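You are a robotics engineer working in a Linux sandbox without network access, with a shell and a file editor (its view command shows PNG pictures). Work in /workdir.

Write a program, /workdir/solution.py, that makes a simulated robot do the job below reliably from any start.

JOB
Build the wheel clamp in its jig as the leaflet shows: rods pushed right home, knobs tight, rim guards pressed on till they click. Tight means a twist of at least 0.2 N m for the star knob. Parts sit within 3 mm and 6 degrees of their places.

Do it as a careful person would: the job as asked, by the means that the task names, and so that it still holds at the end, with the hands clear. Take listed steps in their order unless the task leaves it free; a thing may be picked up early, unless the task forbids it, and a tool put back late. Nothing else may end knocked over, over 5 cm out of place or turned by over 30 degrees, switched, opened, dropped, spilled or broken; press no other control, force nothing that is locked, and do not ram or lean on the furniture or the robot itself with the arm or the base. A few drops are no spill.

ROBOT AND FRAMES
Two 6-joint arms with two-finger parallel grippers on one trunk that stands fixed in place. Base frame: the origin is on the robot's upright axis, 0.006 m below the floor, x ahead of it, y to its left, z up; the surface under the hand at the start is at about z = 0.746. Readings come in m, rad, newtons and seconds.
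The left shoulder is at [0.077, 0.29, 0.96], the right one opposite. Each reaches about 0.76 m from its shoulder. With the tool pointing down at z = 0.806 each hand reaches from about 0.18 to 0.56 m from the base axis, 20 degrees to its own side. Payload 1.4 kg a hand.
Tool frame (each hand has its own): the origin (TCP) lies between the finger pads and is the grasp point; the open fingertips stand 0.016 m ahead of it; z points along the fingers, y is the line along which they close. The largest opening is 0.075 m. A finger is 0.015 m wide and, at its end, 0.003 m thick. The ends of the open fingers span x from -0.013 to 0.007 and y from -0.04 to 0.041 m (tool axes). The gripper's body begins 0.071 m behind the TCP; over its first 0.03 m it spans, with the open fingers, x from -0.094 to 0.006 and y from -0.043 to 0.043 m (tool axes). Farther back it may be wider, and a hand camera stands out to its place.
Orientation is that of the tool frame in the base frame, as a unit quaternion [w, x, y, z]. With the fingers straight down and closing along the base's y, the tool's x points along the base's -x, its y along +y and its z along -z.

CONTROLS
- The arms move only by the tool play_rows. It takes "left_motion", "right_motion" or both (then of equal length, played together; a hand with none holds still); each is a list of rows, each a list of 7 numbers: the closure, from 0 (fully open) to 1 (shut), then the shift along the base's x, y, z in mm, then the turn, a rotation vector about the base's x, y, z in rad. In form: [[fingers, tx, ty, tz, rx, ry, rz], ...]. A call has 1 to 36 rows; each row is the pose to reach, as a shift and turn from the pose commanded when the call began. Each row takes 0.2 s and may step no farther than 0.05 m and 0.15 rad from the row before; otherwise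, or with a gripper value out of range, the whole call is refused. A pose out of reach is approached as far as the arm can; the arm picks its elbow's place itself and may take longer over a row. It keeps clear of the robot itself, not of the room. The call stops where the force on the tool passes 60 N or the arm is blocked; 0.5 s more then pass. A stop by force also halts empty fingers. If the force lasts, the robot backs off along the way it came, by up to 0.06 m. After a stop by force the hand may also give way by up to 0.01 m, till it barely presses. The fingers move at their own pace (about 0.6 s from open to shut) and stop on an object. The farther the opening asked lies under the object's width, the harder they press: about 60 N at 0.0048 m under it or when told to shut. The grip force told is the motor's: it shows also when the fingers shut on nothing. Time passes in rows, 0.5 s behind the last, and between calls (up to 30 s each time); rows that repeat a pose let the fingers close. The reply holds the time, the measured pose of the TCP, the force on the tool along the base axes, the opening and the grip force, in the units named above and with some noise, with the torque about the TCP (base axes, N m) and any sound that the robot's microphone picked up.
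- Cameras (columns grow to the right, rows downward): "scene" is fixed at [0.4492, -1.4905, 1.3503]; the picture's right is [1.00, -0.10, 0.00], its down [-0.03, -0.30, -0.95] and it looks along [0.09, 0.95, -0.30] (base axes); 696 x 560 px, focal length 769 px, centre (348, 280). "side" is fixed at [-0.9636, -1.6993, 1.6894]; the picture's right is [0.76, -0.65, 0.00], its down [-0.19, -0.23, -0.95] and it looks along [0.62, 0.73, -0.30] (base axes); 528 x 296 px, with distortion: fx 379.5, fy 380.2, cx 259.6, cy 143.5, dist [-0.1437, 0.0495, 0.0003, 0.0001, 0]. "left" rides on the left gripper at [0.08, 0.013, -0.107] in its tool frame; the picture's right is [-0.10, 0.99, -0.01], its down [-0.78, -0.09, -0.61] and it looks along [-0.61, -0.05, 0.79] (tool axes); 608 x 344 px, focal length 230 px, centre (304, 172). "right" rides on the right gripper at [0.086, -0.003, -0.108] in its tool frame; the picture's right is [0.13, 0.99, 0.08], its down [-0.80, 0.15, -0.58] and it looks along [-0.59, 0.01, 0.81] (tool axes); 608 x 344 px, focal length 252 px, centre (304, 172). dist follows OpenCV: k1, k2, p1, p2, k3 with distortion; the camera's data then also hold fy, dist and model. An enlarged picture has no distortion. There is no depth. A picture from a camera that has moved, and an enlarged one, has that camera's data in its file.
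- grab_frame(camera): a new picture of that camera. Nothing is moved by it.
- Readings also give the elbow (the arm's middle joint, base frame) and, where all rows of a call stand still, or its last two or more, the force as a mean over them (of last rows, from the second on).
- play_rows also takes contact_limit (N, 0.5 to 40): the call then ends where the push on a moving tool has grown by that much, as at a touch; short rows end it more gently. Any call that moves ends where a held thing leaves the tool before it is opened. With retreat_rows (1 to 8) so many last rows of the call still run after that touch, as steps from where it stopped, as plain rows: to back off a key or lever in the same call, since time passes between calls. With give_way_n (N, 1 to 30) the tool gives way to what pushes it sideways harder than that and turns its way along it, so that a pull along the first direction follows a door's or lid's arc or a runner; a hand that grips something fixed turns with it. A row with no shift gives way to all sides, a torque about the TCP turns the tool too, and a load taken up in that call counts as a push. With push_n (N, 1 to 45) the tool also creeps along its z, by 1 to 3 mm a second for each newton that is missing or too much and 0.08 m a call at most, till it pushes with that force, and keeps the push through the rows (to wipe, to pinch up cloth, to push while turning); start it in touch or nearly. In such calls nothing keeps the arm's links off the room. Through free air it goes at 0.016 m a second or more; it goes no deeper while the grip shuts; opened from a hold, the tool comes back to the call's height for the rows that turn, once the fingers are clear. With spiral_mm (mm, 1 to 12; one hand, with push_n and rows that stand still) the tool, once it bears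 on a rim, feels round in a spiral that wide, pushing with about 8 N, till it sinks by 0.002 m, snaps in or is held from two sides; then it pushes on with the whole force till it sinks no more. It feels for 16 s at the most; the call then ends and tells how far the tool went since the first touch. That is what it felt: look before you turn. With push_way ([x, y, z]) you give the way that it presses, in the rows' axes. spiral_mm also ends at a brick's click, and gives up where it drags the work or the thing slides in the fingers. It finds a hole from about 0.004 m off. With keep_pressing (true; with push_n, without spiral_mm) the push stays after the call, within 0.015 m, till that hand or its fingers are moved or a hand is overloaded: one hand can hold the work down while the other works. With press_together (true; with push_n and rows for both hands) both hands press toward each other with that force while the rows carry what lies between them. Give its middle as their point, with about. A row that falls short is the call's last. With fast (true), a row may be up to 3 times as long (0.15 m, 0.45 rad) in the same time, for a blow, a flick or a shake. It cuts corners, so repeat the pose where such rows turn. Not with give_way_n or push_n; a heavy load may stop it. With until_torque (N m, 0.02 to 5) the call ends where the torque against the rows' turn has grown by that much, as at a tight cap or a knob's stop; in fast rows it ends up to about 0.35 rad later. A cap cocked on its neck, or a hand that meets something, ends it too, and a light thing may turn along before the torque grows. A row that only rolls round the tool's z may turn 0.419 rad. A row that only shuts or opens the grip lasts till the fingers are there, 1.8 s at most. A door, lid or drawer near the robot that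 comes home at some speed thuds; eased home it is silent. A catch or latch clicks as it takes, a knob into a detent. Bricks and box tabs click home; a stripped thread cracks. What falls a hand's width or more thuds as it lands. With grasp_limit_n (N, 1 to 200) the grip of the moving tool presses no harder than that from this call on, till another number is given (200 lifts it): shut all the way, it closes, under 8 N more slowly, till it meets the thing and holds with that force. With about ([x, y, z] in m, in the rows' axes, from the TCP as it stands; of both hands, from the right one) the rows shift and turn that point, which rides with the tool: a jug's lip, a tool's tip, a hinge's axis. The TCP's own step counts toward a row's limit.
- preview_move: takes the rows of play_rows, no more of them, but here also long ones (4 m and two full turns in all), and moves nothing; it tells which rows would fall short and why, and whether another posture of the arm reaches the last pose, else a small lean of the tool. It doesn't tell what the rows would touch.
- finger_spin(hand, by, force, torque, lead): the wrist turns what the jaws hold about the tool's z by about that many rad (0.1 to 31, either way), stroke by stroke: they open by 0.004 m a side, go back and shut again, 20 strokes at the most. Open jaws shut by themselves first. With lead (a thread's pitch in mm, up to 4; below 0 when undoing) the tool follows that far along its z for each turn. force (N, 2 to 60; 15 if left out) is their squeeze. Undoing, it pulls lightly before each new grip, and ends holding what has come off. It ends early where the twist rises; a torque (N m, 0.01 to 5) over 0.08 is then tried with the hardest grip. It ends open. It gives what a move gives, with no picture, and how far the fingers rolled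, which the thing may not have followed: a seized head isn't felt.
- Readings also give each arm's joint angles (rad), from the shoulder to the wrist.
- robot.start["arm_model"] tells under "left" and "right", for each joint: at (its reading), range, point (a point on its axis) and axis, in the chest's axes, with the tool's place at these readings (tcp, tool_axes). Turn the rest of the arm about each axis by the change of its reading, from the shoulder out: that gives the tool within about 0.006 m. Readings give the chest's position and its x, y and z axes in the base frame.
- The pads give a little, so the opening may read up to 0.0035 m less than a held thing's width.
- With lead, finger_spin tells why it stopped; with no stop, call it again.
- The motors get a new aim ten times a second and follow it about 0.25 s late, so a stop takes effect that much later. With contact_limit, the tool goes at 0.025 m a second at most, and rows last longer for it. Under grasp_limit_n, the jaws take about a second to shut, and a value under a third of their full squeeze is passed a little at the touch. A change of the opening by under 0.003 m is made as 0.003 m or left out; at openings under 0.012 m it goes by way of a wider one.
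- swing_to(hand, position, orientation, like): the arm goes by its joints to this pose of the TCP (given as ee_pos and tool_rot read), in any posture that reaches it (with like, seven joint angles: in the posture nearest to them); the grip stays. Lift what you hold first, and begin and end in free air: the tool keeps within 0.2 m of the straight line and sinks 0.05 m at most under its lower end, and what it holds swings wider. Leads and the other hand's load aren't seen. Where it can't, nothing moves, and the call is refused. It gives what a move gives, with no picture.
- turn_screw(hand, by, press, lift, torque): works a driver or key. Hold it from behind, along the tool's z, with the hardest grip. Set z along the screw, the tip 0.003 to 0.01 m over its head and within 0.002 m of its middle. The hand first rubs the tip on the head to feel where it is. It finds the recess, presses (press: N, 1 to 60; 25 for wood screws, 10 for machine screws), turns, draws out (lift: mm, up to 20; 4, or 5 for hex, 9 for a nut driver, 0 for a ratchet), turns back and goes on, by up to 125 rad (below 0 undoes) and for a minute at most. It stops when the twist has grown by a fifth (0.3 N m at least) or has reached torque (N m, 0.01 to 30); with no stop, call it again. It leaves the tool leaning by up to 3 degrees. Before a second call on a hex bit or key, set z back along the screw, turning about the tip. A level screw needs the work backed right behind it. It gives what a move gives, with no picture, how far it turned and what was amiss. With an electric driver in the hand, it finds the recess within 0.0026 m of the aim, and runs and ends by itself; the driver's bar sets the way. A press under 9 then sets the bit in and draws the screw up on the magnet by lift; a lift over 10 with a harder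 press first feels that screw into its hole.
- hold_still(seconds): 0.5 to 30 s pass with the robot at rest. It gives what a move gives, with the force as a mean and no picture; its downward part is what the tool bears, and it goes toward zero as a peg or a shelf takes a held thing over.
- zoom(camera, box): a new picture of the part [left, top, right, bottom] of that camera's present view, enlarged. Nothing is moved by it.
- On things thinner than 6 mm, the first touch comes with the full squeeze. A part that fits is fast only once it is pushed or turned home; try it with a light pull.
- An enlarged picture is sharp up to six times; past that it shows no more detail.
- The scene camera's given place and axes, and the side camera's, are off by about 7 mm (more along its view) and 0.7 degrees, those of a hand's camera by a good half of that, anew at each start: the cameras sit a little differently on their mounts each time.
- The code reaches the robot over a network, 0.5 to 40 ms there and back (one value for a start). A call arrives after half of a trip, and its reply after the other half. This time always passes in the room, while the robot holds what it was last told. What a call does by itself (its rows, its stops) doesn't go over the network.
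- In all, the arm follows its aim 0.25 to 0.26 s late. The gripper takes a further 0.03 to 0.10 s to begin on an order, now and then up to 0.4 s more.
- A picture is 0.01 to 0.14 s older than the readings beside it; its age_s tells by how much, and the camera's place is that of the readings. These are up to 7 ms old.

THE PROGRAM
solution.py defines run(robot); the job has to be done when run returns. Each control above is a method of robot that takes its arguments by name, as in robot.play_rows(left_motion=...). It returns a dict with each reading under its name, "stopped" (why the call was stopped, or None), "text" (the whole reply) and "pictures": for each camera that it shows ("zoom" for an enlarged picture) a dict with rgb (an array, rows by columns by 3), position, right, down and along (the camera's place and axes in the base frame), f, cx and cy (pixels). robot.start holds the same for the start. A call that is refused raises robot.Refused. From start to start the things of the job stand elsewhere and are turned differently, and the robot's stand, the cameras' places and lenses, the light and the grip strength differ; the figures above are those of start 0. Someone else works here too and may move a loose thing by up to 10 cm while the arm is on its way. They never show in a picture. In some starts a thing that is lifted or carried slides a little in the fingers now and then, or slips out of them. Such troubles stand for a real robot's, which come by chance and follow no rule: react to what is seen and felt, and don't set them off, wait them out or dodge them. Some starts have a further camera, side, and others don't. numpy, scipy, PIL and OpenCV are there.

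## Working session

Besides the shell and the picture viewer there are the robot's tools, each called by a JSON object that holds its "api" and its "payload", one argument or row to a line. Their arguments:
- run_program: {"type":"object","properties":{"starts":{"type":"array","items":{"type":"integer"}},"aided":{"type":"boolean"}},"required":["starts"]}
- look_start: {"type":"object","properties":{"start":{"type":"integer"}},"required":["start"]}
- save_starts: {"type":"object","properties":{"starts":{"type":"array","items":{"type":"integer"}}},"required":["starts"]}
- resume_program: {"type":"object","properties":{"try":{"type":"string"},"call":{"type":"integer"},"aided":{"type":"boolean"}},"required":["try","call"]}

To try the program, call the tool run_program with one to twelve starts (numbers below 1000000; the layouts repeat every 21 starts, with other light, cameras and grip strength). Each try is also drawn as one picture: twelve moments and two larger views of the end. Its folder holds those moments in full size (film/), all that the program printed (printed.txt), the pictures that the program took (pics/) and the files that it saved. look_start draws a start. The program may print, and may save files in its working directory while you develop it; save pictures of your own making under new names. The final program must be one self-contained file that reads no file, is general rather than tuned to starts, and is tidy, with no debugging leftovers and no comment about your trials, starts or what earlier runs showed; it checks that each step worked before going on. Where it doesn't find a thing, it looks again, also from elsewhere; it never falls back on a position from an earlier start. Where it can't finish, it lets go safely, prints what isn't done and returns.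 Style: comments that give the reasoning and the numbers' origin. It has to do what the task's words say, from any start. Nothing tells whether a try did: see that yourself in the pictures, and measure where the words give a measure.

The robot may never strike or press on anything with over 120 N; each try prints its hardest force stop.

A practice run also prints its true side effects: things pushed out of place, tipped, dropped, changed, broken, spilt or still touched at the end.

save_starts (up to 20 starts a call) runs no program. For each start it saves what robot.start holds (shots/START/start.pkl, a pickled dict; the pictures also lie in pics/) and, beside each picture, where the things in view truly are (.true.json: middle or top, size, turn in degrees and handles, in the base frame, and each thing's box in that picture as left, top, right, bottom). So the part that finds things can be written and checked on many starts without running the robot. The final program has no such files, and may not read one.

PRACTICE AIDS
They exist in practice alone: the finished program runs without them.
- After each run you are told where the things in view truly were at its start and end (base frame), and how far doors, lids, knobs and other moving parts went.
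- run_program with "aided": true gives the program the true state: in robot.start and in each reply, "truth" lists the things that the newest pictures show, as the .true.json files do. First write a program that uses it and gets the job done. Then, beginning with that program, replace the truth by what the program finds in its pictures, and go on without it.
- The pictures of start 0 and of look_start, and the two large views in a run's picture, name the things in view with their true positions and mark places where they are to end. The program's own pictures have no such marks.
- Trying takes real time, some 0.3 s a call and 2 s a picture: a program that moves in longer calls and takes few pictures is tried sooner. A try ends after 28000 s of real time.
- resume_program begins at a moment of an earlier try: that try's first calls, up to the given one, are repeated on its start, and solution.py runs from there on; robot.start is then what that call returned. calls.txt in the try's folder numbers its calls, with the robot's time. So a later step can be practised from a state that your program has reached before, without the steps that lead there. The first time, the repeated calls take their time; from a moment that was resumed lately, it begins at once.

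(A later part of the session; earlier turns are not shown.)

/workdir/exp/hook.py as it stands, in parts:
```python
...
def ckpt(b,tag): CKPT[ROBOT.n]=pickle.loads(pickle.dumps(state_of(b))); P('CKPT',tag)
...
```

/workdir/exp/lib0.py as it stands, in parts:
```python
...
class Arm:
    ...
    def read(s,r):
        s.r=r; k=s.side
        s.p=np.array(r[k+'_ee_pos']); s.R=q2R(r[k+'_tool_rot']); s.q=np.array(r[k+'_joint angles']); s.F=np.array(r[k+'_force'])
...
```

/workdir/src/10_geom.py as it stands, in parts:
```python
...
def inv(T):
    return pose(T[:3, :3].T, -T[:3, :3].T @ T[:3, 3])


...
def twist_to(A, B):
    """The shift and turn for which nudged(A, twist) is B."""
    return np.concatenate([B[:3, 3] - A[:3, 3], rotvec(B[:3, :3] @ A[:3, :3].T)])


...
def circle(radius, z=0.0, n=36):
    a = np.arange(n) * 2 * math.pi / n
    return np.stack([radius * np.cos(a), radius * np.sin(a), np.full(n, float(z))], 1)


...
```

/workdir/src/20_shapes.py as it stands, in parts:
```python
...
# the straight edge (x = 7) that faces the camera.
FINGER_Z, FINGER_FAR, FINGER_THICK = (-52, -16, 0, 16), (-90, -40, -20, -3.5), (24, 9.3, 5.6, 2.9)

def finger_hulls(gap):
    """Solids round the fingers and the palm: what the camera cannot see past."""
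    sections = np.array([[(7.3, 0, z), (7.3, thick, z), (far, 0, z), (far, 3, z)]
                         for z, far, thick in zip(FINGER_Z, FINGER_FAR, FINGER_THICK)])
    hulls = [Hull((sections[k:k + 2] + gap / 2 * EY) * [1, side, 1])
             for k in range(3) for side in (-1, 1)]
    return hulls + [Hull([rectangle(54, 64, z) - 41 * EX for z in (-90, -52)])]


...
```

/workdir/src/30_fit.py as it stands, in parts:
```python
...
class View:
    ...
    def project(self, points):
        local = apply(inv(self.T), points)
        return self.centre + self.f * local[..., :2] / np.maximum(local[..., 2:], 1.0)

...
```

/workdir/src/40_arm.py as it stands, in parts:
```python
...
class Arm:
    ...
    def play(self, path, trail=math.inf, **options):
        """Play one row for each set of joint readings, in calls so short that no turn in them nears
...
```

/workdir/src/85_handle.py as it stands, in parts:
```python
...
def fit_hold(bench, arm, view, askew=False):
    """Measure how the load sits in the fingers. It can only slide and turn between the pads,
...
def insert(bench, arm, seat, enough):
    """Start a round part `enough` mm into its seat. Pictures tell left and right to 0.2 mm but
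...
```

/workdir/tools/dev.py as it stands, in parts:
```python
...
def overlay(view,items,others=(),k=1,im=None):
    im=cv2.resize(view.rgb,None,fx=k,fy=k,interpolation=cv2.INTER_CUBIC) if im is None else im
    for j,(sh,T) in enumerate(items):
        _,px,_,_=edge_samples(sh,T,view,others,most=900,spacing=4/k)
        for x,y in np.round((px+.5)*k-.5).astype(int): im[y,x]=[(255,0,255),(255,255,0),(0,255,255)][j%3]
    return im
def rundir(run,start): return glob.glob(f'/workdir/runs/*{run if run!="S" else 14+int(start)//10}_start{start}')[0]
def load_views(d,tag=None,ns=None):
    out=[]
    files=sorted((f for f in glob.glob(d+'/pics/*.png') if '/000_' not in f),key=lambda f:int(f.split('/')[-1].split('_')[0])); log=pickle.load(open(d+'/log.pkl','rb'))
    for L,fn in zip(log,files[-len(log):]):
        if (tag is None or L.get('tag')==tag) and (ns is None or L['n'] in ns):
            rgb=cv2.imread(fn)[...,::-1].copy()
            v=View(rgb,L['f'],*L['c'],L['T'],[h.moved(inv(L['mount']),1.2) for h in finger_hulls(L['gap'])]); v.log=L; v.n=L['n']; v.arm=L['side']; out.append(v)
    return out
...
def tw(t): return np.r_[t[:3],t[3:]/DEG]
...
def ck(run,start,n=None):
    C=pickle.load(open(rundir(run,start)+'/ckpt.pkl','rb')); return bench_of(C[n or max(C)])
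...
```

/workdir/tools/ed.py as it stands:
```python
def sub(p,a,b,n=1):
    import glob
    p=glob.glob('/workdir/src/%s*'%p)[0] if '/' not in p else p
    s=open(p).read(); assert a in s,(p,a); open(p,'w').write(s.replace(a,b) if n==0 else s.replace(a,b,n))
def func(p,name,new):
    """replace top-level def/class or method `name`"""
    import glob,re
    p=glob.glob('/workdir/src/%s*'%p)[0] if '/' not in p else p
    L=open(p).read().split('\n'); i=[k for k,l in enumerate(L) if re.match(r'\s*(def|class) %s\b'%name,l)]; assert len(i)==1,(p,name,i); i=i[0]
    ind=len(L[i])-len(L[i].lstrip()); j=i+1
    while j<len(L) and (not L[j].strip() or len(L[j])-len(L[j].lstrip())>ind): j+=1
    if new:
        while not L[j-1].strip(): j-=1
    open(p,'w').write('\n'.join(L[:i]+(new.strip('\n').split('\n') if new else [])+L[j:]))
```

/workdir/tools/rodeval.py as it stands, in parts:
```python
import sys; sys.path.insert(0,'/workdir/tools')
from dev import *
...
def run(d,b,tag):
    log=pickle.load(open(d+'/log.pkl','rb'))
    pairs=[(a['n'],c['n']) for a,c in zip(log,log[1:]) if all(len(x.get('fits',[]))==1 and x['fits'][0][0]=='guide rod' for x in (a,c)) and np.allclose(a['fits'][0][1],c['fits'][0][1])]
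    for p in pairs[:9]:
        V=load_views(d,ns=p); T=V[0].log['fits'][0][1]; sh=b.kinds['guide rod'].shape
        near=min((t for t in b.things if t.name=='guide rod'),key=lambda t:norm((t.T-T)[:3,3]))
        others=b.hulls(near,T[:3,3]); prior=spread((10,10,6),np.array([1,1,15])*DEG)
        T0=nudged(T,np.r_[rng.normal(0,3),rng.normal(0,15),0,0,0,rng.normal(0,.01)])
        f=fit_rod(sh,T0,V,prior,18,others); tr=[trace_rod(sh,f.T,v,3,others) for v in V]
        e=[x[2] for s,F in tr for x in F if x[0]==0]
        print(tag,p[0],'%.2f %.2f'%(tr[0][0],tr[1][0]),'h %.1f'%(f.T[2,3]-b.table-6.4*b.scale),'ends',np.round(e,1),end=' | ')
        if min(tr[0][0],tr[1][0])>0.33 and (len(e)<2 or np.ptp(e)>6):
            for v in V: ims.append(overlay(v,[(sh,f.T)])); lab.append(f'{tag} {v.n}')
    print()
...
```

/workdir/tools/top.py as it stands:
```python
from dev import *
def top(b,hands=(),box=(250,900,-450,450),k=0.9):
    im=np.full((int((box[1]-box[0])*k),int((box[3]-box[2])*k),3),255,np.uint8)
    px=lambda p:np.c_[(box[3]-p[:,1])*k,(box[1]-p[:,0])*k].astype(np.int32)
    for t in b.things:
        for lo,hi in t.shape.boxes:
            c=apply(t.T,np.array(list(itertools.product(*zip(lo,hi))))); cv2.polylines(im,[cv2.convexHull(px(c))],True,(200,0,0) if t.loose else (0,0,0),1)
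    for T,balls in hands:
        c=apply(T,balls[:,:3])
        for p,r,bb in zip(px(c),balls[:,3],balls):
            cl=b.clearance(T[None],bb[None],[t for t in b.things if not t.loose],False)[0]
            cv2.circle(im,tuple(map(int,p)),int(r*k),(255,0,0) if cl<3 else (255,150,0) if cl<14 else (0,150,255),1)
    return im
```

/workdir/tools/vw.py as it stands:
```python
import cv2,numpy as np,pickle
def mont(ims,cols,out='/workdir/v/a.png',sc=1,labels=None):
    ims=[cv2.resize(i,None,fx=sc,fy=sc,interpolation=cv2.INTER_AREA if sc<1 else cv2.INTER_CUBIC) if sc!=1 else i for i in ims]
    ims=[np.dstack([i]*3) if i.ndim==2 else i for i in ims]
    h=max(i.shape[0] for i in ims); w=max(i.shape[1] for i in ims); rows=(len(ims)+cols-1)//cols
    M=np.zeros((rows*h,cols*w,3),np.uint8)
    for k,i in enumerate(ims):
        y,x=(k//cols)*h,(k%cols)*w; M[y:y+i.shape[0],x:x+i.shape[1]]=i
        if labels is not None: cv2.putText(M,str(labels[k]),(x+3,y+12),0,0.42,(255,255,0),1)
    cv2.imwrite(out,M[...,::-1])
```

```bash
cd /workdir && tools/lg 035 1 0 200 . 130
```

```text
[0] move star knob [731. 3. 747.] right 5.6 58 ROUGH
[2] locate star knob 0.53 312 [-0.6 0.88 -1.82 0. -0. -0.2 ] dz -1.8 [1.1 -4.1 -7. ]
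[6] locate star knob 0.53 296 [0.59 -2.06 0.99 0. 0. -0.43] dz -0.8 [1.7 -6.1 -6. ]
[9] locate star knob 0.52 296 [0.2 -0.62 -0.15 -0. 0. -0.33] dz -1.0 [1.9 -6.7 -6.1]
[9] DRAG [-28.28 -28.28 0. ]
[11] dragged 18.3 [3.9 1.7 -0.3]
[13] lower above 3.0 behind 3.3 [1.4 -0.3 -0.2] [2. 1.33]
[16] locate star knob 0.51 312 [-5.3 7.62 1.37 -0. -0. -0.04] dz 0.4 [0.3 -3.4 -4.8]
[16] end; cpu 2
```

```bash
cd /workdir && tools/show 035 1 9,12,16 3 0.8
```

```text
(no output)
```

View /workdir/v/a.png

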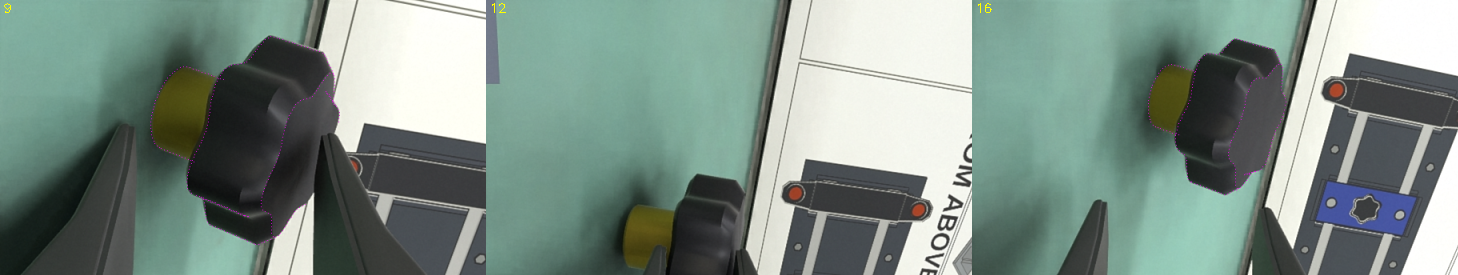

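```bash
cd /workdir && cat > tools/ins <<'E'
#!/usr/bin/env python3
# ins RUN [all]: insertion attempts: across/along at drop or miss
import sys,glob,re
for d in sorted(glob.glob(f'/workdir/runs/{sys.argv[1]}_start*'),key=lambda d:int(d.split('start')[1])):
    cur=None; out=[]
    for l in open(d+'/printed.txt'):
        m=re.match(r'\[(\d+) \d+s\] move (\w+ \w+) \[.*\] (\w+) \S+ \d+ (\d+) to ([a-z].*)',l)
        if m: cur=[f"{d.split('start')[1]} {m[1]} {m[3][0]} t{m[4]} "+''.join(w[0] for w in m[5].split() if w not in('of','the','on')),[[]]]; out.append(cur)
        m=re.search(r'@ (\S+) (\S+) (\S+)',l)
        if m: cur[1][-1].append([float(x) for x in m.groups()])
        if 'MISSED' in l and cur: cur[1].append([])
    for name,tr in out:
        if len(tr)>1 or sys.argv[2:] and tr[0]:
            print(name,' | '.join(' '.join('%.1f,%.1f,%.0f'%tuple(p) for p in (t if len(t)<4 else [t[0],t[len(t)//2],t[-1]])) for t in tr))
E
chmod +x tools/ins; tools/ins 029 all
```

```text
1 484 l t20 skhc 0.8,-2.5,-0 1.9,-0.8,-1 1.8,-1.0,-3 | -0.2,-2.7,0 -0.2,0.7,-3 -0.4,0.2,-5
2 188 l t5 eb  | 
2 484 r t40 skhc -0.2,-0.8,-1 -0.7,2.8,1 -0.9,6.0,-2 | -0.7,-0.7,-0 -0.2,0.8,-4
2 702 r t40 sksb 0.6,-2.4,-1 0.9,-0.7,-3 1.2,-0.9,-6
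3 531 r t30 skhc 0.8,0.6,-3 0.7,1.2,-3 0.6,1.1,-5
3 756 r t40 sksb 0.5,-1.9,-0 0.5,-0.3,-2 -0.5,-0.0,-4
4 232 l t5 eb  |  |  | 
4 573 r t30 skhc -0.1,-1.4,-2 0.3,1.1,-2 0.3,0.6,-4
6 601 l t30 skhc 1.0,-0.7,-2 0.6,0.5,-4
7 143 l t15 eb  |  | 
7 497 r t20 skhc -0.1,-2.3,-1 -0.2,-0.1,-2 0.1,-0.3,-3 | 0.6,-0.9,-1 0.6,0.9,-3 0.3,1.7,-5
7 694 r t20 sksb 0.1,-1.5,-1 0.1,1.1,-4
7 848 l t20 fceb -0.4,-2.3,0 -0.5,0.2,-2 -0.3,0.5,-5
7 880 r t20 fcsb 0.7,-3.3,0 -0.5,-0.1,-4 0.5,0.2,-5
7 919 l t10 nceb 0.1,-1.3,-0 -0.4,0.1,-4 -0.3,0.1,-6
7 966 r t25 ncsb 0.8,-0.0,-1 0.4,1.0,-4 -0.6,1.2,-5
7 1000 r t40 rgfceb 0.3,-1.0,-2 1.0,3.1,-2 0.1,1.3,-7
7 1073 r t45 rgfcsb 0.5,-0.5,-1 0.4,1.1,-3 1.1,2.1,-6
7 1106 r t60 rgnceb 1.1,0.8,1 1.4,4.0,1 1.6,4.9,1 | -0.1,-2.1,-0 0.7,3.5,-1 0.5,5.5,-1 | -0.8,-0.3,0 0.5,4.2,0 0.2,5.4,0 | 0.9,-1.7,-3 1.0,-0.7,-6
7 1212 l t5 rgnceb 0.3,-1.5,-1 0.6,1.0,-4 0.2,0.9,-7
7 1267 r t40 rgncsb 0.4,-1.4,0 -0.3,1.4,-3 -0.1,1.6,-6
16 500 r t20 skhc -0.6,-1.6,-1 -1.8,-0.8,-2 -0.2,0.4,-7
16 698 r t0 sksb 0.8,-1.3,-3 1.3,-0.1,-4
16 871 l t30 fceb 1.7,0.5,-2 1.5,1.0,-4 1.2,1.4,-5
16 908 r t20 fcsb -0.3,-1.7,0 0.2,0.7,-4 0.2,0.1,-8
16 939 l t0 nceb 0.8,-0.6,-2 -0.5,0.4,-3 -0.2,0.3,-5
16 975 r t0 ncsb -0.1,-1.1,-2 0.1,-0.2,-4 -0.2,0.0,-6
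16 1020 r t45 rgfceb 1.4,1.6,0 1.3,2.4,-0 1.9,4.7,-1 | 0.2,-2.7,0 1.3,1.0,-1 1.1,2.9,-3 | -0.0,-3.6,-5
16 1172 r t20 rgfcsb 0.6,-1.9,-1 0.5,1.7,-2 0.2,4.2,-4 | -0.3,-2.9,-0 -0.4,0.8,-1 0.8,3.8,-3 | -0.3,-3.7,-2 -0.0,1.4,-3 0.1,3.9,-5
16 1326 l t0 rgnceb -0.4,-1.9,-0 -0.6,-0.9,-2 -0.1,-1.3,-3 | 0.4,-1.7,-0 -0.3,0.7,-2 -0.3,2.1,-5
16 1449 r t60 rgncsb 0.3,-1.0,-1 -0.0,1.3,-4 0.0,1.3,-6
```

```bash
cd /workdir && tools/lg 029 4 232 330 'lower|MISSED|miss|seated' 110 | awk '/miss across/{l=$0;next} {if(l)print l; l=""; print}'; tools/lg 029 4 232 260 'hold|host' 110
```

```text
[258] miss across -0.09 along 2.67 [-5.34 -0.41 0.44 0.39]
[259] lower above 13.8 behind 7.6 [-5.4 2.5 8.1] [-12.85 0.73]
[259] MISSED
[273] miss across -0.09 along 7.66 [-4.38 3.65 -5.84 1.59]
[274] lower above 14.4 behind -0.4 [5.2 -1. 3.7] [-5.86 -0.43]
[275] lower above 10.3 behind 4.5 [-0.9 0.5 8.1] [-5.46 0.67]
[276] lower above 9.3 behind 7.5 [2.8 -0.7 14.6] [-5.66 0.47]
[276] MISSED
[290] miss across -1.24 along 0.38 [-2.85 -0.29 -0.44 0.01]
[291] lower above 12.2 behind 9.1 [-1.9 2.5 16.6] [-5.65 4.66]
[291] MISSED
[305] miss across 1.01 along -2.04 [2.78 0.2 -0. -0.07]
[306] lower above 8.2 behind -3.6 [5.6 -0.8 -2.1] [0.02 6.14]
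[307] lower above 4.0 behind 0.3 [-0.1 1.8 -1.1] [-2.58 7.14]
[308] lower above 0.9 behind 1.2 [-2.7 3.5 2.2] [-1.18 6.94]
[309] lower above 0.6 behind 2.4 [-0.8 2.7 4.2] [-1.18 7.04]
[310] lower above 0.3 behind 3.6 [2.8 1.7 7.1] [-1.58 7.44]
[311] lower above -0.1 behind 4.7 [2.6 1.4 11.1] [-1.58 7.54]
[314] seated 0.57 [0.1 -0.24 1.25 0.5 1. -0.12] [-2.5 2.4 -0.3]
[243] hold 0.65 165 [-0.71 -0.19 -3.64 0.66 0.86 0.06] gap 34.9
[245] hold 0.59 166 [-0.14 0.14 0.02 -0.25 0.46 -0.06] gap 34.9
[246] hold 0.60 167 [-0.18 0.04 -0.26 -0.13 -0.41 -0.02] gap 34.9
[246] host 0.71 166 [-1.36 -1.22 0.61 0.03 -0.07 -0.01]
[248] hold 0.61 167 [-0.04 0.12 -0.15 -0.41 -0.12 0.01] gap 34.9
[248] host 0.71 162 [-1.6 -2.03 0.32 0.05 -0.09 -0.08]
[250] hold 0.58 166 [-0.21 0.11 -0.4 -0.13 -0.49 -0.07] gap 34.9
[250] host 0.68 163 [-1.83 -2.22 0.38 0.05 -0. -0.14]
[252] hold 0.46 194 [6.29 0.84 -7. 3.76 8.05 1.42] gap 34.9
[252] host 0.69 160 [-1.12 -1.62 1.01 -0.05 -0. -0.14]
[254] hold 0.54 189 [-2.28 0.62 -4.33 0.87 -3.98 -0.81] gap 34.9
[254] host 0.70 144 [-1.35 -2.23 0.55 0.21 -0.13 -0.17]
[256] hold 0.56 187 [-0.9 -0.01 0.54 -0.28 -1.01 -0.12] gap 34.9
[256] host 0.69 150 [-1.44 -1.85 -0.58 0.21 0.02 -0.13]
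[258] hold 0.51 183 [-0.73 0.15 -0.1 -0.29 -0.93 -0.14] gap 34.9
[258] host 0.69 156 [-0.86 -0.6 -1.05 0.24 0.02 -0.06]
```

```bash
cd /workdir && tools/lg 029 4 232 260 'move|miss|locate' 110;  tools/lg 029 7 143 200 'hold|miss|MISS' 110 | head -24; python3 - <<'E'
import pickle,numpy as np
for p in pickle.load(open('/workdir/runs/029_start4/play.pkl','rb')):
    if 243<p['n']<260: print(p['n'],p['force'],(p['reading']-p['aim'])[:3,3].round(1))
E
tools/show 029 4 246,250,252,258 2 1
```

```text
[232] locate end bracket 0.66 297 [-1.07 8.23 -10.01 5.14 0.44 -0.86] dz 3.0 [-2.3 2.3 2.5]
[232] move end bracket [552. 429. 765.] left 3.6 5 5 to end bracket
[234] locate end bracket 0.64 297 [-0.45 0.03 1.69 0. -0. 0.01] dz 1.7 [-2.8 2.4 1.2]
[237] locate end bracket 0.63 268 [-0.03 -0.23 -0.28 -0. -0. 0. ] dz 1.4 [-2.8 2.1 0.9]
[239] locate end bracket 0.70 217 [-0.26 0.41 -0.55 0. 0. 0.02] dz 0.9 [-3.1 2.6 0.4]
[246] miss across -1.47 along -0.32 [-7.93 -0.14 -0.26 0.24]
[248] miss across -1.35 along -0.74 [-6.69 -0.48 -0.15 -0.11]
[250] miss across -0.95 along -0.65 [-2.77 -0.65 0.42 -0.27]
[252] miss across -0.34 along 9.55 [-3.1 3.84 -7.29 1.42]
[254] miss across -0.31 along 5.48 [-6.77 2.47 0.79 0.72]
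[256] miss across -0.07 along 3.76 [-6.3 0.55 1.01 0.59]
[258] miss across -0.09 along 2.67 [-5.34 -0.41 0.44 0.39]
[154] hold 0.57 270 [-0.19 -0.06 0.31 0.2 0.4 -0. ] gap 35.2
[156] hold 0.41 261 [0.83 0.03 -0.21 0.21 -0.35 -0.11] gap 35.2
[157] hold 0.41 257 [-2.18 0.59 -2.09 -0.05 -3.71 -1. ] gap 35.2
[157] miss across -2.77 along 2.92 [-6.02 -0.33 2.91 -1.34]
[159] hold 0.40 254 [-1.64 0.73 -3.42 -0.38 -2.85 -0.46] gap 35.2
[159] miss across 0.72 along -3.85 [-11.77 -0.06 4.54 -0.71]
[161] hold 0.41 263 [3.76 -1.35 6.02 0.09 5.61 1.06] gap 35.2
[161] miss across -0.09 along 2.30 [2.52 -0.23 -4.38 0.39]
[163] hold 0.40 264 [-1.19 0.02 0.36 -1. 0.88 0.54] gap 35.2
[163] miss across -0.63 along 0.57 [6.26 -0.83 -2.96 0.63]
[165] hold 0.36 262 [0.96 -0.01 -0.2 -0.91 -0.76 0.24] gap 35.2
[165] miss across -1.96 along 3.19 [2.3 -1.36 -0.4 0.66]
[167] hold 0.37 253 [-1.66 0.64 -3.17 1.68 -3.25 -1.18] gap 35.2
[167] miss across -1.36 along 0.75 [-2.28 0.78 3.27 -0.32]
[169] hold 0.42 230 [0.24 0.1 0.28 0.54 0.35 -0.22] gap 35.2
[169] miss across 2.18 along -3.54 [-4.51 1.11 1.49 -0.39]
[172] MISSED
[174] hold 0.39 234 [-0.13 0.13 -0.47 0.13 -1.05 -0.27] gap 35.2
[174] miss across 0.39 along -1.14 [-0.65 0.47 1.15 -0.74]
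[176] hold 0.42 272 [2.74 -0.62 1.91 -0.37 4.02 1.29] gap 35.2
[176] miss across 1.47 along 1.01 [-4.65 -0.02 -2.96 0.68]
[178] hold 0.39 263 [-0.19 -0.08 0.1 -0.03 -0.11 0.02] gap 35.2
[178] miss across -1.20 along 3.76 [2.39 -0.04 -2.01 0.61]
[180] hold 0.35 227 [-2.04 0.42 -1. 0.07 -2.9 -0.99] gap 35.2
244 [ 2.7 -0.9 -2.2] [-1.2 -0.  -0.5]
247 [-0.6 -0.5 -1.2] [-1.2 -0.2  0.5]
249 [-0.4 -0.4 -2.1] [-1.   0.2  0.8]
251 [-3.8  0.5 -3.2] [-1.4  1.1 -2.3]
253 [1.1 0.4 3.3] [-6.2  0.  -1.2]
255 [-6.8  2.8  3.7] [-9.6 -0.2  2.4]
257 [-5.3  2.5  7.3] [-11.5   0.4   5.5]
259 [-5.4  2.5  8.1] [-12.9   0.7   7.6]
```

View /workdir/v/a.png

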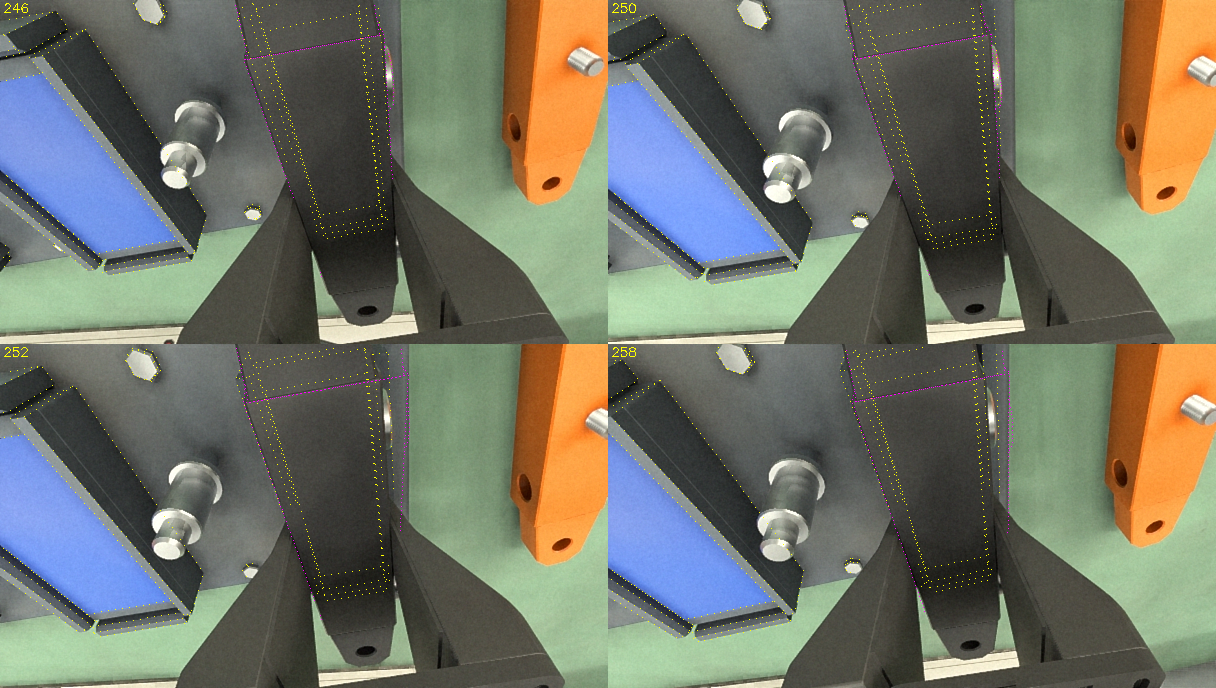

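```bash
cd /workdir && cat > /tmp/k2.py <<'E'
import sys; sys.path.insert(0,'/workdir/tools')
from top import *
ims=[]
for st,want in ((4,(75,35)),(7,(0,25)),(16,(48,16))):
    L=pickle.load(open(rundir('029',st)+'/log.pkl','rb'))
    for g in want:
        l=min(L,key=lambda l:abs(l['gap']-g)*0.02-(344-l['c'][1])/l['f'])
        v=load_views(rundir('029',st),ns=[l['n']])[0]; v.T=l['mount']; im=np.clip(v.rgb*1.6,0,255).astype(np.uint8)
        for z,col in ((-52,(255,0,0)),(-62,(0,255,0)),(-72,(0,255,255))):
            for x,y in v.project(np.array([[13,y,z] for y in range(-64,65,2)],float)).astype(int): cv2.circle(im,(int(x),int(y)),1,col)
        cv2.putText(im,'%.0f'%l['gap'],(5,180),0,0.6,(255,255,0)); ims.append(im[160:])
cv2.imwrite('/workdir/v/a.png',np.vstack([np.hstack(ims[k:k+2]) for k in (0,2,4)])[...,::-1])
E
python3 /tmp/k2.py; sed -n 1,135p src/30_fit.py
```

```text
# ---------------------------------------------------------------------------------------------
# Fitting shapes to pictures. Colours and light change, edges do not, so a thing's pose is found
# by laying its projected edges onto the picture's edges.
# ---------------------------------------------------------------------------------------------

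VERBOSE = False  #D
FOUND = 0.33  # a true fit of a part finds 0.45 to 0.75 of its edges
EDGE_BINS = 12
EDGE_HALF = 2.5  # grey levels per pixel at which an edge counts half: just above the grain


class View:
    """One picture, with the camera's pose T and the solids of the hand that block its sight."""

    def __init__(self, rgb, f, cx, cy, T, blockers=()):
        self.rgb, self.f, self.T = rgb, f, T
        self.centre = np.array([cx, cy]) - 0.5
        self.size = np.array(rgb.shape[1::-1])
        self.blockers = list(blockers)  # in the camera's own frame
        self.cache = {}

    @property
    def eye(self):
        return self.T[:3, 3]

    def project(self, points):
        local = apply(inv(self.T), points)
        return self.centre + self.f * local[..., :2] / np.maximum(local[..., 2:], 1.0)

    def ray(self, pixels):
        flat = (np.asarray(pixels, float) - self.centre) / self.f
        return unit(np.concatenate([flat, np.ones_like(flat[..., :1])], -1)) @ self.T[:3, :3].T

    def at_height(self, pixels, z):
        rays = self.ray(pixels)
        return self.eye + rays * (z - self.eye[2]) / np.minimum(rays[..., 2:], -1e-3)

    def inside(self, pixels, border=3):
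        return ((pixels >= border) & (pixels < self.size - 1 - border)).all(-1)

    def sees(self, points, others=()):
        points = np.asarray(points, float).reshape(-1, 3)
        seen = self.inside(self.project(points))
        seen[seen] = ~hidden(np.zeros(3), apply(inv(self.T), points[seen]), self.blockers)
        seen[seen] = ~hidden(self.eye, points[seen], list(others))
        return seen

    def tensor(self, level):
        """The colour structure tensor (xx, xy, yy) of the picture, halved `level` times."""
        if ('tensor', level) not in self.cache:
            image = self.rgb.astype(np.float32)
            for _ in range(level):
                image = cv2.resize(image, None, fx=0.5, fy=0.5, interpolation=cv2.INTER_AREA)
            image = cv2.GaussianBlur(image, (0, 0), 0.6 if level else 0.8)
            gx = cv2.Sobel(image, cv2.CV_32F, 1, 0, scale=1 / 8)
            gy = cv2.Sobel(image, cv2.CV_32F, 0, 1, scale=1 / 8)
            self.cache['tensor', level] = np.dstack(
                [(a * b) @ np.full(3, 1 / 3, np.float32) for a, b in ((gx, gx), (gx, gy), (gy, gy))])
        return self.cache['tensor', level]

    def responses(self, level):
        """For each edge direction, a map of how clearly (0 to 1) such an edge runs there."""
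        if ('responses', level) not in self.cache:
            maps = []
            for a in np.arange(EDGE_BINS) * math.pi / EDGE_BINS:
                clear = edge_strength(self.tensor(level), math.cos(a), math.sin(a))[1]
                maps.append(cv2.GaussianBlur(clear, (0, 0), 0.8))
            self.cache['responses', level] = np.array(maps)
        return self.cache['responses', level]


def edge_strength(tensor, nx, ny):
    """The gradient across an edge with this normal, and how clear and well aligned it is."""
    xx, xy, yy = tensor[..., 0], tensor[..., 1], tensor[..., 2]
    across = np.maximum(xx * (nx * nx) + xy * (2 * nx * ny) + yy * (ny * ny), 0)
    along = np.sqrt(np.maximum(xx + yy - across, 0))
    across = np.sqrt(across)
    aligned = np.maximum(across - 1.5 * along, 0)
    return across, aligned ** 2 / (across * aligned + EDGE_HALF ** 2)


def edge_samples(shape, T, view, others=(), most=400, spacing=2.5):
    """Points spread over the shape's visible edges: where they lie on the shape, their pixels,
    the edges' normals in the picture, and the index of each one's piece of edge."""
    M = inv(view.T) @ T
    eye = inv(M)[:3, 3]
    sight = eye - shape.start
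    front_a = (sight * shape.face_a).sum(1) > 0
    front_b = (sight * shape.face_b).sum(1) > 0
    index = np.flatnonzero(np.where(shape.outline_only, front_a != front_b, front_a | front_b))
    a = apply(M, shape.start[index])
    b = a + shape.step[index] @ M[:3, :3].T
    pa, pb = (view.centre + view.f * c[:, :2] / np.maximum(c[:, 2:], 1.0) for c in (a, b))
    keep = (a[:, 2] > 20) & (view.inside(pa) | view.inside(pb))
    index, pa, run = index[keep], pa[keep], (pb - pa)[keep]
    ends = np.concatenate([[0], np.cumsum(np.linalg.norm(run, axis=1))])
    spacing = max(spacing, ends[-1] / most)
    places = np.arange(spacing / 2, ends[-1], spacing)
    k = np.searchsorted(ends, places) - 1
    t = ((places - ends[k]) / (ends[k + 1] - ends[k]))[:, None]
    points = shape.start[index[k]] + t * shape.step[index[k]]
    world = apply(T, points)
    seen = ~hidden(eye, points, shape.hulls)
    seen[seen] = view.sees(world[seen], others)
    normals = unit(run[k][seen][:, ::-1] * [1, -1])
    return points[seen], view.project(world[seen]), normals, index[k][seen]


def edge_candidates(view, pixels, normals, reach, level):
    """Edges met along each normal within `reach` pixels of that level: their offsets in
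    full-size pixels, and their clearness."""
    size = 2 ** level
    steps = np.arange(-reach - 1, reach + 2)
    places = (pixels[:, None] + 0.5) / size - 0.5 + steps[:, None] * normals[:, None]
    tensor = cv2.remap(view.tensor(level), places.astype(np.float32), None, cv2.INTER_LINEAR,
                       borderMode=cv2.BORDER_REPLICATE)
    across, clear = edge_strength(tensor, normals[:, :1], normals[:, 1:])
    left, mid, right = across[:, :-2], across[:, 1:-1], across[:, 2:]
    # The cameras sharpen, which leaves a weak echo beside every strong edge.
    strongest = cv2.dilate(across, np.ones((1, 7), np.uint8))[:, 1:-1]
    peak = (mid > left) & (mid >= right) & (mid > 0.25 * strongest)
    fine = np.clip(0.5 * (left - right) / np.minimum(left - 2 * mid + right, -1e-6), -0.5, 0.5)
    return (steps[1:-1] + fine) * size, clear[:, 1:-1] * peak


def edge_bins(normals):
    return np.round(np.arctan2(normals[:, 1], normals[:, 0]) * EDGE_BINS / math.pi).astype(int) % EDGE_BINS


def shift_scores(view, pixels, normals, reach, level):
    """The mean edge response of a template for every shift within `reach` pixels of that level."""
    maps = view.responses(level)
    places = np.round((pixels + 0.5) / 2 ** level - 0.5).astype(int)
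```

View /workdir/v/a.png

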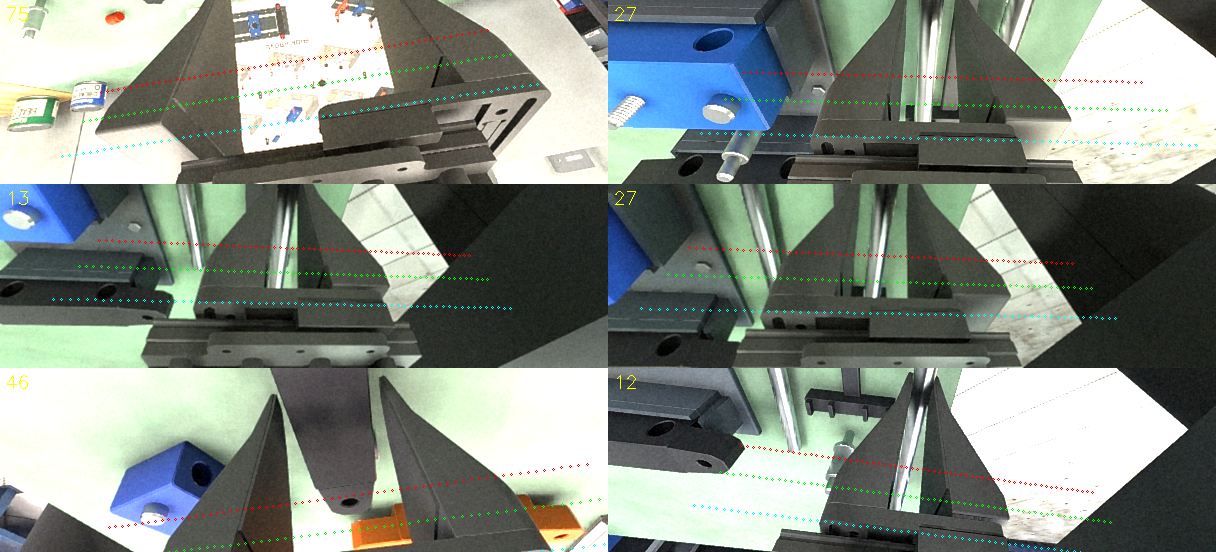

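```bash
cd /workdir && cat > /tmp/e.py <<'E'
import sys,re; sys.path.insert(0,'tools')
from ed import *
sub('20_',"(-52, -16, 0, 16), (-90, -40, -20, -3.5), (24, 9.3, 5.6, 2.9)","(-66, -16, 0, 16), (-109, -40, -20, -3.5), (30, 9.3, 5.6, 2.9)")
sub('20_',"for z in (-90, -52)","for z in (-90, -66)")
E
python3 /tmp/e.py; sed -n 135,215p src/30_fit.py; cat > tools/holdeval.py <<'E'
from dev import *
import dev
def go(run,st,a,b_,name):
    d=rundir(run,st); C=pickle.load(open(d+'/ckpt.pkl','rb')); b=ck(run,st,max(k for k in C if k<=a))
    V=[v for v in load_views(d,ns=range(a,b_)) if v.log['fits'] and v.log['fits'][0][0]==name and v.log['gap']<40]
    arm=[x for x in b.arms if x.side==V[0].arm][0]; th=[t for t in b.things if t.name==name][0]; arm.load=th; out=[]
    dev.P=lambda *a:None
    for k,v in enumerate(V):
        arm.reading=v.log['reading']; arm.gap=v.log['gap']
        if k==0: arm.hold=h0=inv(arm.tool)@v.log['fits'][0][1]
        fit_hold(b,arm,v); t=tw(twist_to(h0,arm.hold)); out.append('%d:%.1f,%.1f,%.1f'%(v.n,t[0],t[2],t[4]))
    print(st,' '.join(out))
go('029',4,243,305,'end bracket'); go('029',7,154,200,'end bracket'); go('029',2,195,240,'end bracket')
E
cd tools && python3 holdeval.py
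```

```text
    places = np.round((pixels + 0.5) / 2 ** level - 0.5).astype(int)
    total = np.zeros((2 * reach + 1, 2 * reach + 1), np.float32)
    for (x, y), b in zip(places.tolist(), edge_bins(normals).tolist()):
        top, left = max(reach - y, 0), max(reach - x, 0)
        patch = maps[b, y - reach + top:y + reach + 1, x - reach + left:x + reach + 1]
        total[top:top + patch.shape[0], left:left + patch.shape[1]] += patch
    return total / max(len(places), 1)


def spread(shift, turn, axes=np.eye(3), pivot=(0, 0, 0)):
    """The information matrix of a pose that is known to these standard deviations along the given
    axes, at a point that lies `pivot` from its origin."""
    weights = block_diag(*(np.diag(np.ones(3) / deviation) @ axes.T for deviation in (shift, turn)))
    weights = weights @ lever(pivot)
    return weights.T @ weights


class Fit:
    """A fitted pose T, the share of its edges that were found (score), how many edge points
    were in sight (count), and the information matrix that the pictures give on the pose."""

    def __init__(self, T, score=0.0, count=0, info=np.zeros((6, 6))):
        self.T, self.score, self.count, self.info = T, score, count, info


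# Stages of a fit: picture level, and the first and last width (pixels) of the matching window.
STAGES = ((2, 2.5, 1.2), (1, 2.2, 1.0), (0, 2.0, 1.0), (0, 1.0, 0.7))


def refine(shape, T, views, prior, others=(), level=1, believed=None, most=400, give=0.004):
    """Pull a pose onto the edges in the views, from coarse (`level`) to fine. `prior` is the
    information matrix that ties it to the pose `believed`. The shape's size may be off by the
    share `give`; that limits what its size in a picture tells of its distance."""
    believed = T if believed is None else believed
    prior = block_diag(prior, 1 / give ** 2)
    fit = Fit(T)
    for level, wide, narrow in STAGES[2 - level:]:
        size, found = 2 ** level, []
        for view in views:
            points, pixels, normals, _ = edge_samples(shape, T, view, others, most)
            if len(points) < 6:
                continue
            arm = points @ T[:3, :3].T
            local = apply(inv(view.T), arm + T[:3, 3])
            slope = np.column_stack([normals, -(normals * local[:, :2]).sum(1) / local[:, 2]])
            slope = (slope * view.f / local[:, 2:]) @ view.T[:3, :3].T
            found.append((np.column_stack([slope, np.cross(arm, slope), (slope * arm).sum(1)]),
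                          *edge_candidates(view, pixels, normals, int(3 * wide), level)))
        if not found:
            return Fit(T)
        jacobian, offsets, clear = (np.vstack(column) for column in zip(*found))
        # Neighbouring points err alike, so all together count as some 30 points of 0.4 pixels.
        trust = min(1.0, 30 / len(offsets)) / (0.4 * size) ** 2
        start, step = np.r_[twist_to(believed, T), 0], np.zeros(7)
        for width in np.geomspace(wide, narrow, 10) * size:
            miss = offsets - (jacobian @ step)[:, None]
            likely = clear * np.exp(-0.5 * (miss / width) ** 2)
            total = likely.sum(1)
            target = (likely * offsets).sum(1) / (total + 1e-9)
            weighted = jacobian.T * (trust * total / (total + 0.15))
            info = weighted @ jacobian
            step = np.linalg.solve(info + prior, weighted @ target - prior @ start)
        T = nudged(T, step[:6])
        miss = offsets - (jacobian @ step)[:, None]
        score = (clear * np.exp(-0.5 * (miss / size) ** 2)).max(1).mean()
        fit = Fit(T, float(score), len(offsets), info[:6, :6])
    return fit


def slide(shape, T, view, reach, level, others=(), peaks=1):
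    """Slide a pose across the line of sight, by up to `reach` mm, to where its edges match best.
    Returns (score, pose) for the best few places."""
    _, pixels, normals, _ = edge_samples(shape, T, view, others, most=200)
    if len(pixels) < 6:
        return []
    depth = max(apply(inv(view.T), T[:3, 3])[2], 60)
    pixel = depth / view.f * 2 ** level
    cells = int(np.clip(reach / pixel, 1, 80))
    scores = shift_scores(view, pixels, normals, cells, level)
    ys, xs = np.nonzero(scores >= cv2.dilate(scores, np.ones((5, 5), np.uint8)))
    best = np.argsort(-scores[ys, xs])[:peaks]
4 243:-0.1,-0.2,-0.2 245:-0.4,-0.4,-0.1 246:-0.4,-0.3,-0.1 248:-0.3,-0.3,-0.0 250:-0.3,-0.4,-0.1 252:1.3,-3.1,1.4 254:-0.2,-0.5,0.0 256:0.7,-2.0,0.9 258:4.9,-8.5,4.4 261:5.0,-8.8,4.9 263:5.3,-8.6,5.3 265:-0.1,-16.1,-3.1 267:3.7,-13.3,2.3 269:-4.7,-9.8,-8.3 271:-5.9,-8.8,-9.8 273:-5.0,-9.5,-8.5 278:-5.2,-7.8,-5.6 280:-2.6,-3.6,-1.1 282:-5.8,-7.1,-6.0 284:-5.8,-7.0,-6.0 286:-5.7,-7.0,-5.6 288:-5.3,-6.7,-3.8 290:-5.2,-6.7,-3.5 293:-5.1,-6.9,-3.4 295:1.4,-1.1,5.7 297:1.4,-1.1,5.7 299:1.4,-1.1,5.7 301:1.4,-1.1,5.7 303:1.4,-1.1,5.7
7 154:0.0,-0.0,0.0 156:0.0,-0.0,0.0 157:0.6,-0.0,-0.3 159:0.7,-0.2,-0.3 161:-6.6,-7.5,-9.2 163:-6.8,-6.5,-9.0 165:-5.5,-5.7,-7.9 167:-5.1,-5.7,-7.3 169:-5.3,-5.9,-7.7 174:-5.3,-5.9,-8.3 176:-4.8,-5.0,-7.8 178:-5.5,-6.0,-8.5 180:-5.3,-6.1,-8.4 182:-5.2,-5.7,-8.2 184:-5.7,-5.6,-8.4 186:-5.4,-5.6,-8.7 191:-7.4,-8.7,-13.5 193:-6.3,-7.2,-12.2 195:-4.9,-8.2,-10.4 197:-6.4,-9.0,-12.3 199:-5.7,-6.7,-11.4
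2 197:0.4,0.8,0.7 199:-0.8,-1.3,-1.5 200:0.7,1.6,1.0 202:0.5,1.0,0.7 204:-1.7,-2.2,-3.1 206:0.6,1.1,0.8 208:0.5,1.1,0.6 210:-1.8,-2.7,-3.4 212:-2.1,-3.7,-4.2 218:-3.2,-4.5,-7.9 220:-0.6,1.4,-2.9 222:-0.8,1.5,-3.0 224:-0.8,1.3,-3.0 226:-3.5,-4.2,-8.6 228:-2.3,-1.5,-5.3 230:-2.9,-3.1,-7.6
```

```bash
cd /workdir/tools && python3 - <<'E'
s=open('holdeval.py').read()
s=s.replace("t[2],t[4]))","t[2],t[4]))\n        if (st,v.n) in SHOW: IMS.append(overlay(v,[(th.shape,th.T)],im=np.clip(v.rgb*1.5,0,255).astype(np.uint8)))").replace("def go","SHOW=[(7,159),(7,161),(2,202),(2,204)]; IMS=[]\ndef go")+"mont(IMS,2)\n"
open('holdeval.py','w').write(s)
E
python3 holdeval.py >/dev/null
```

```text
(no output)
```

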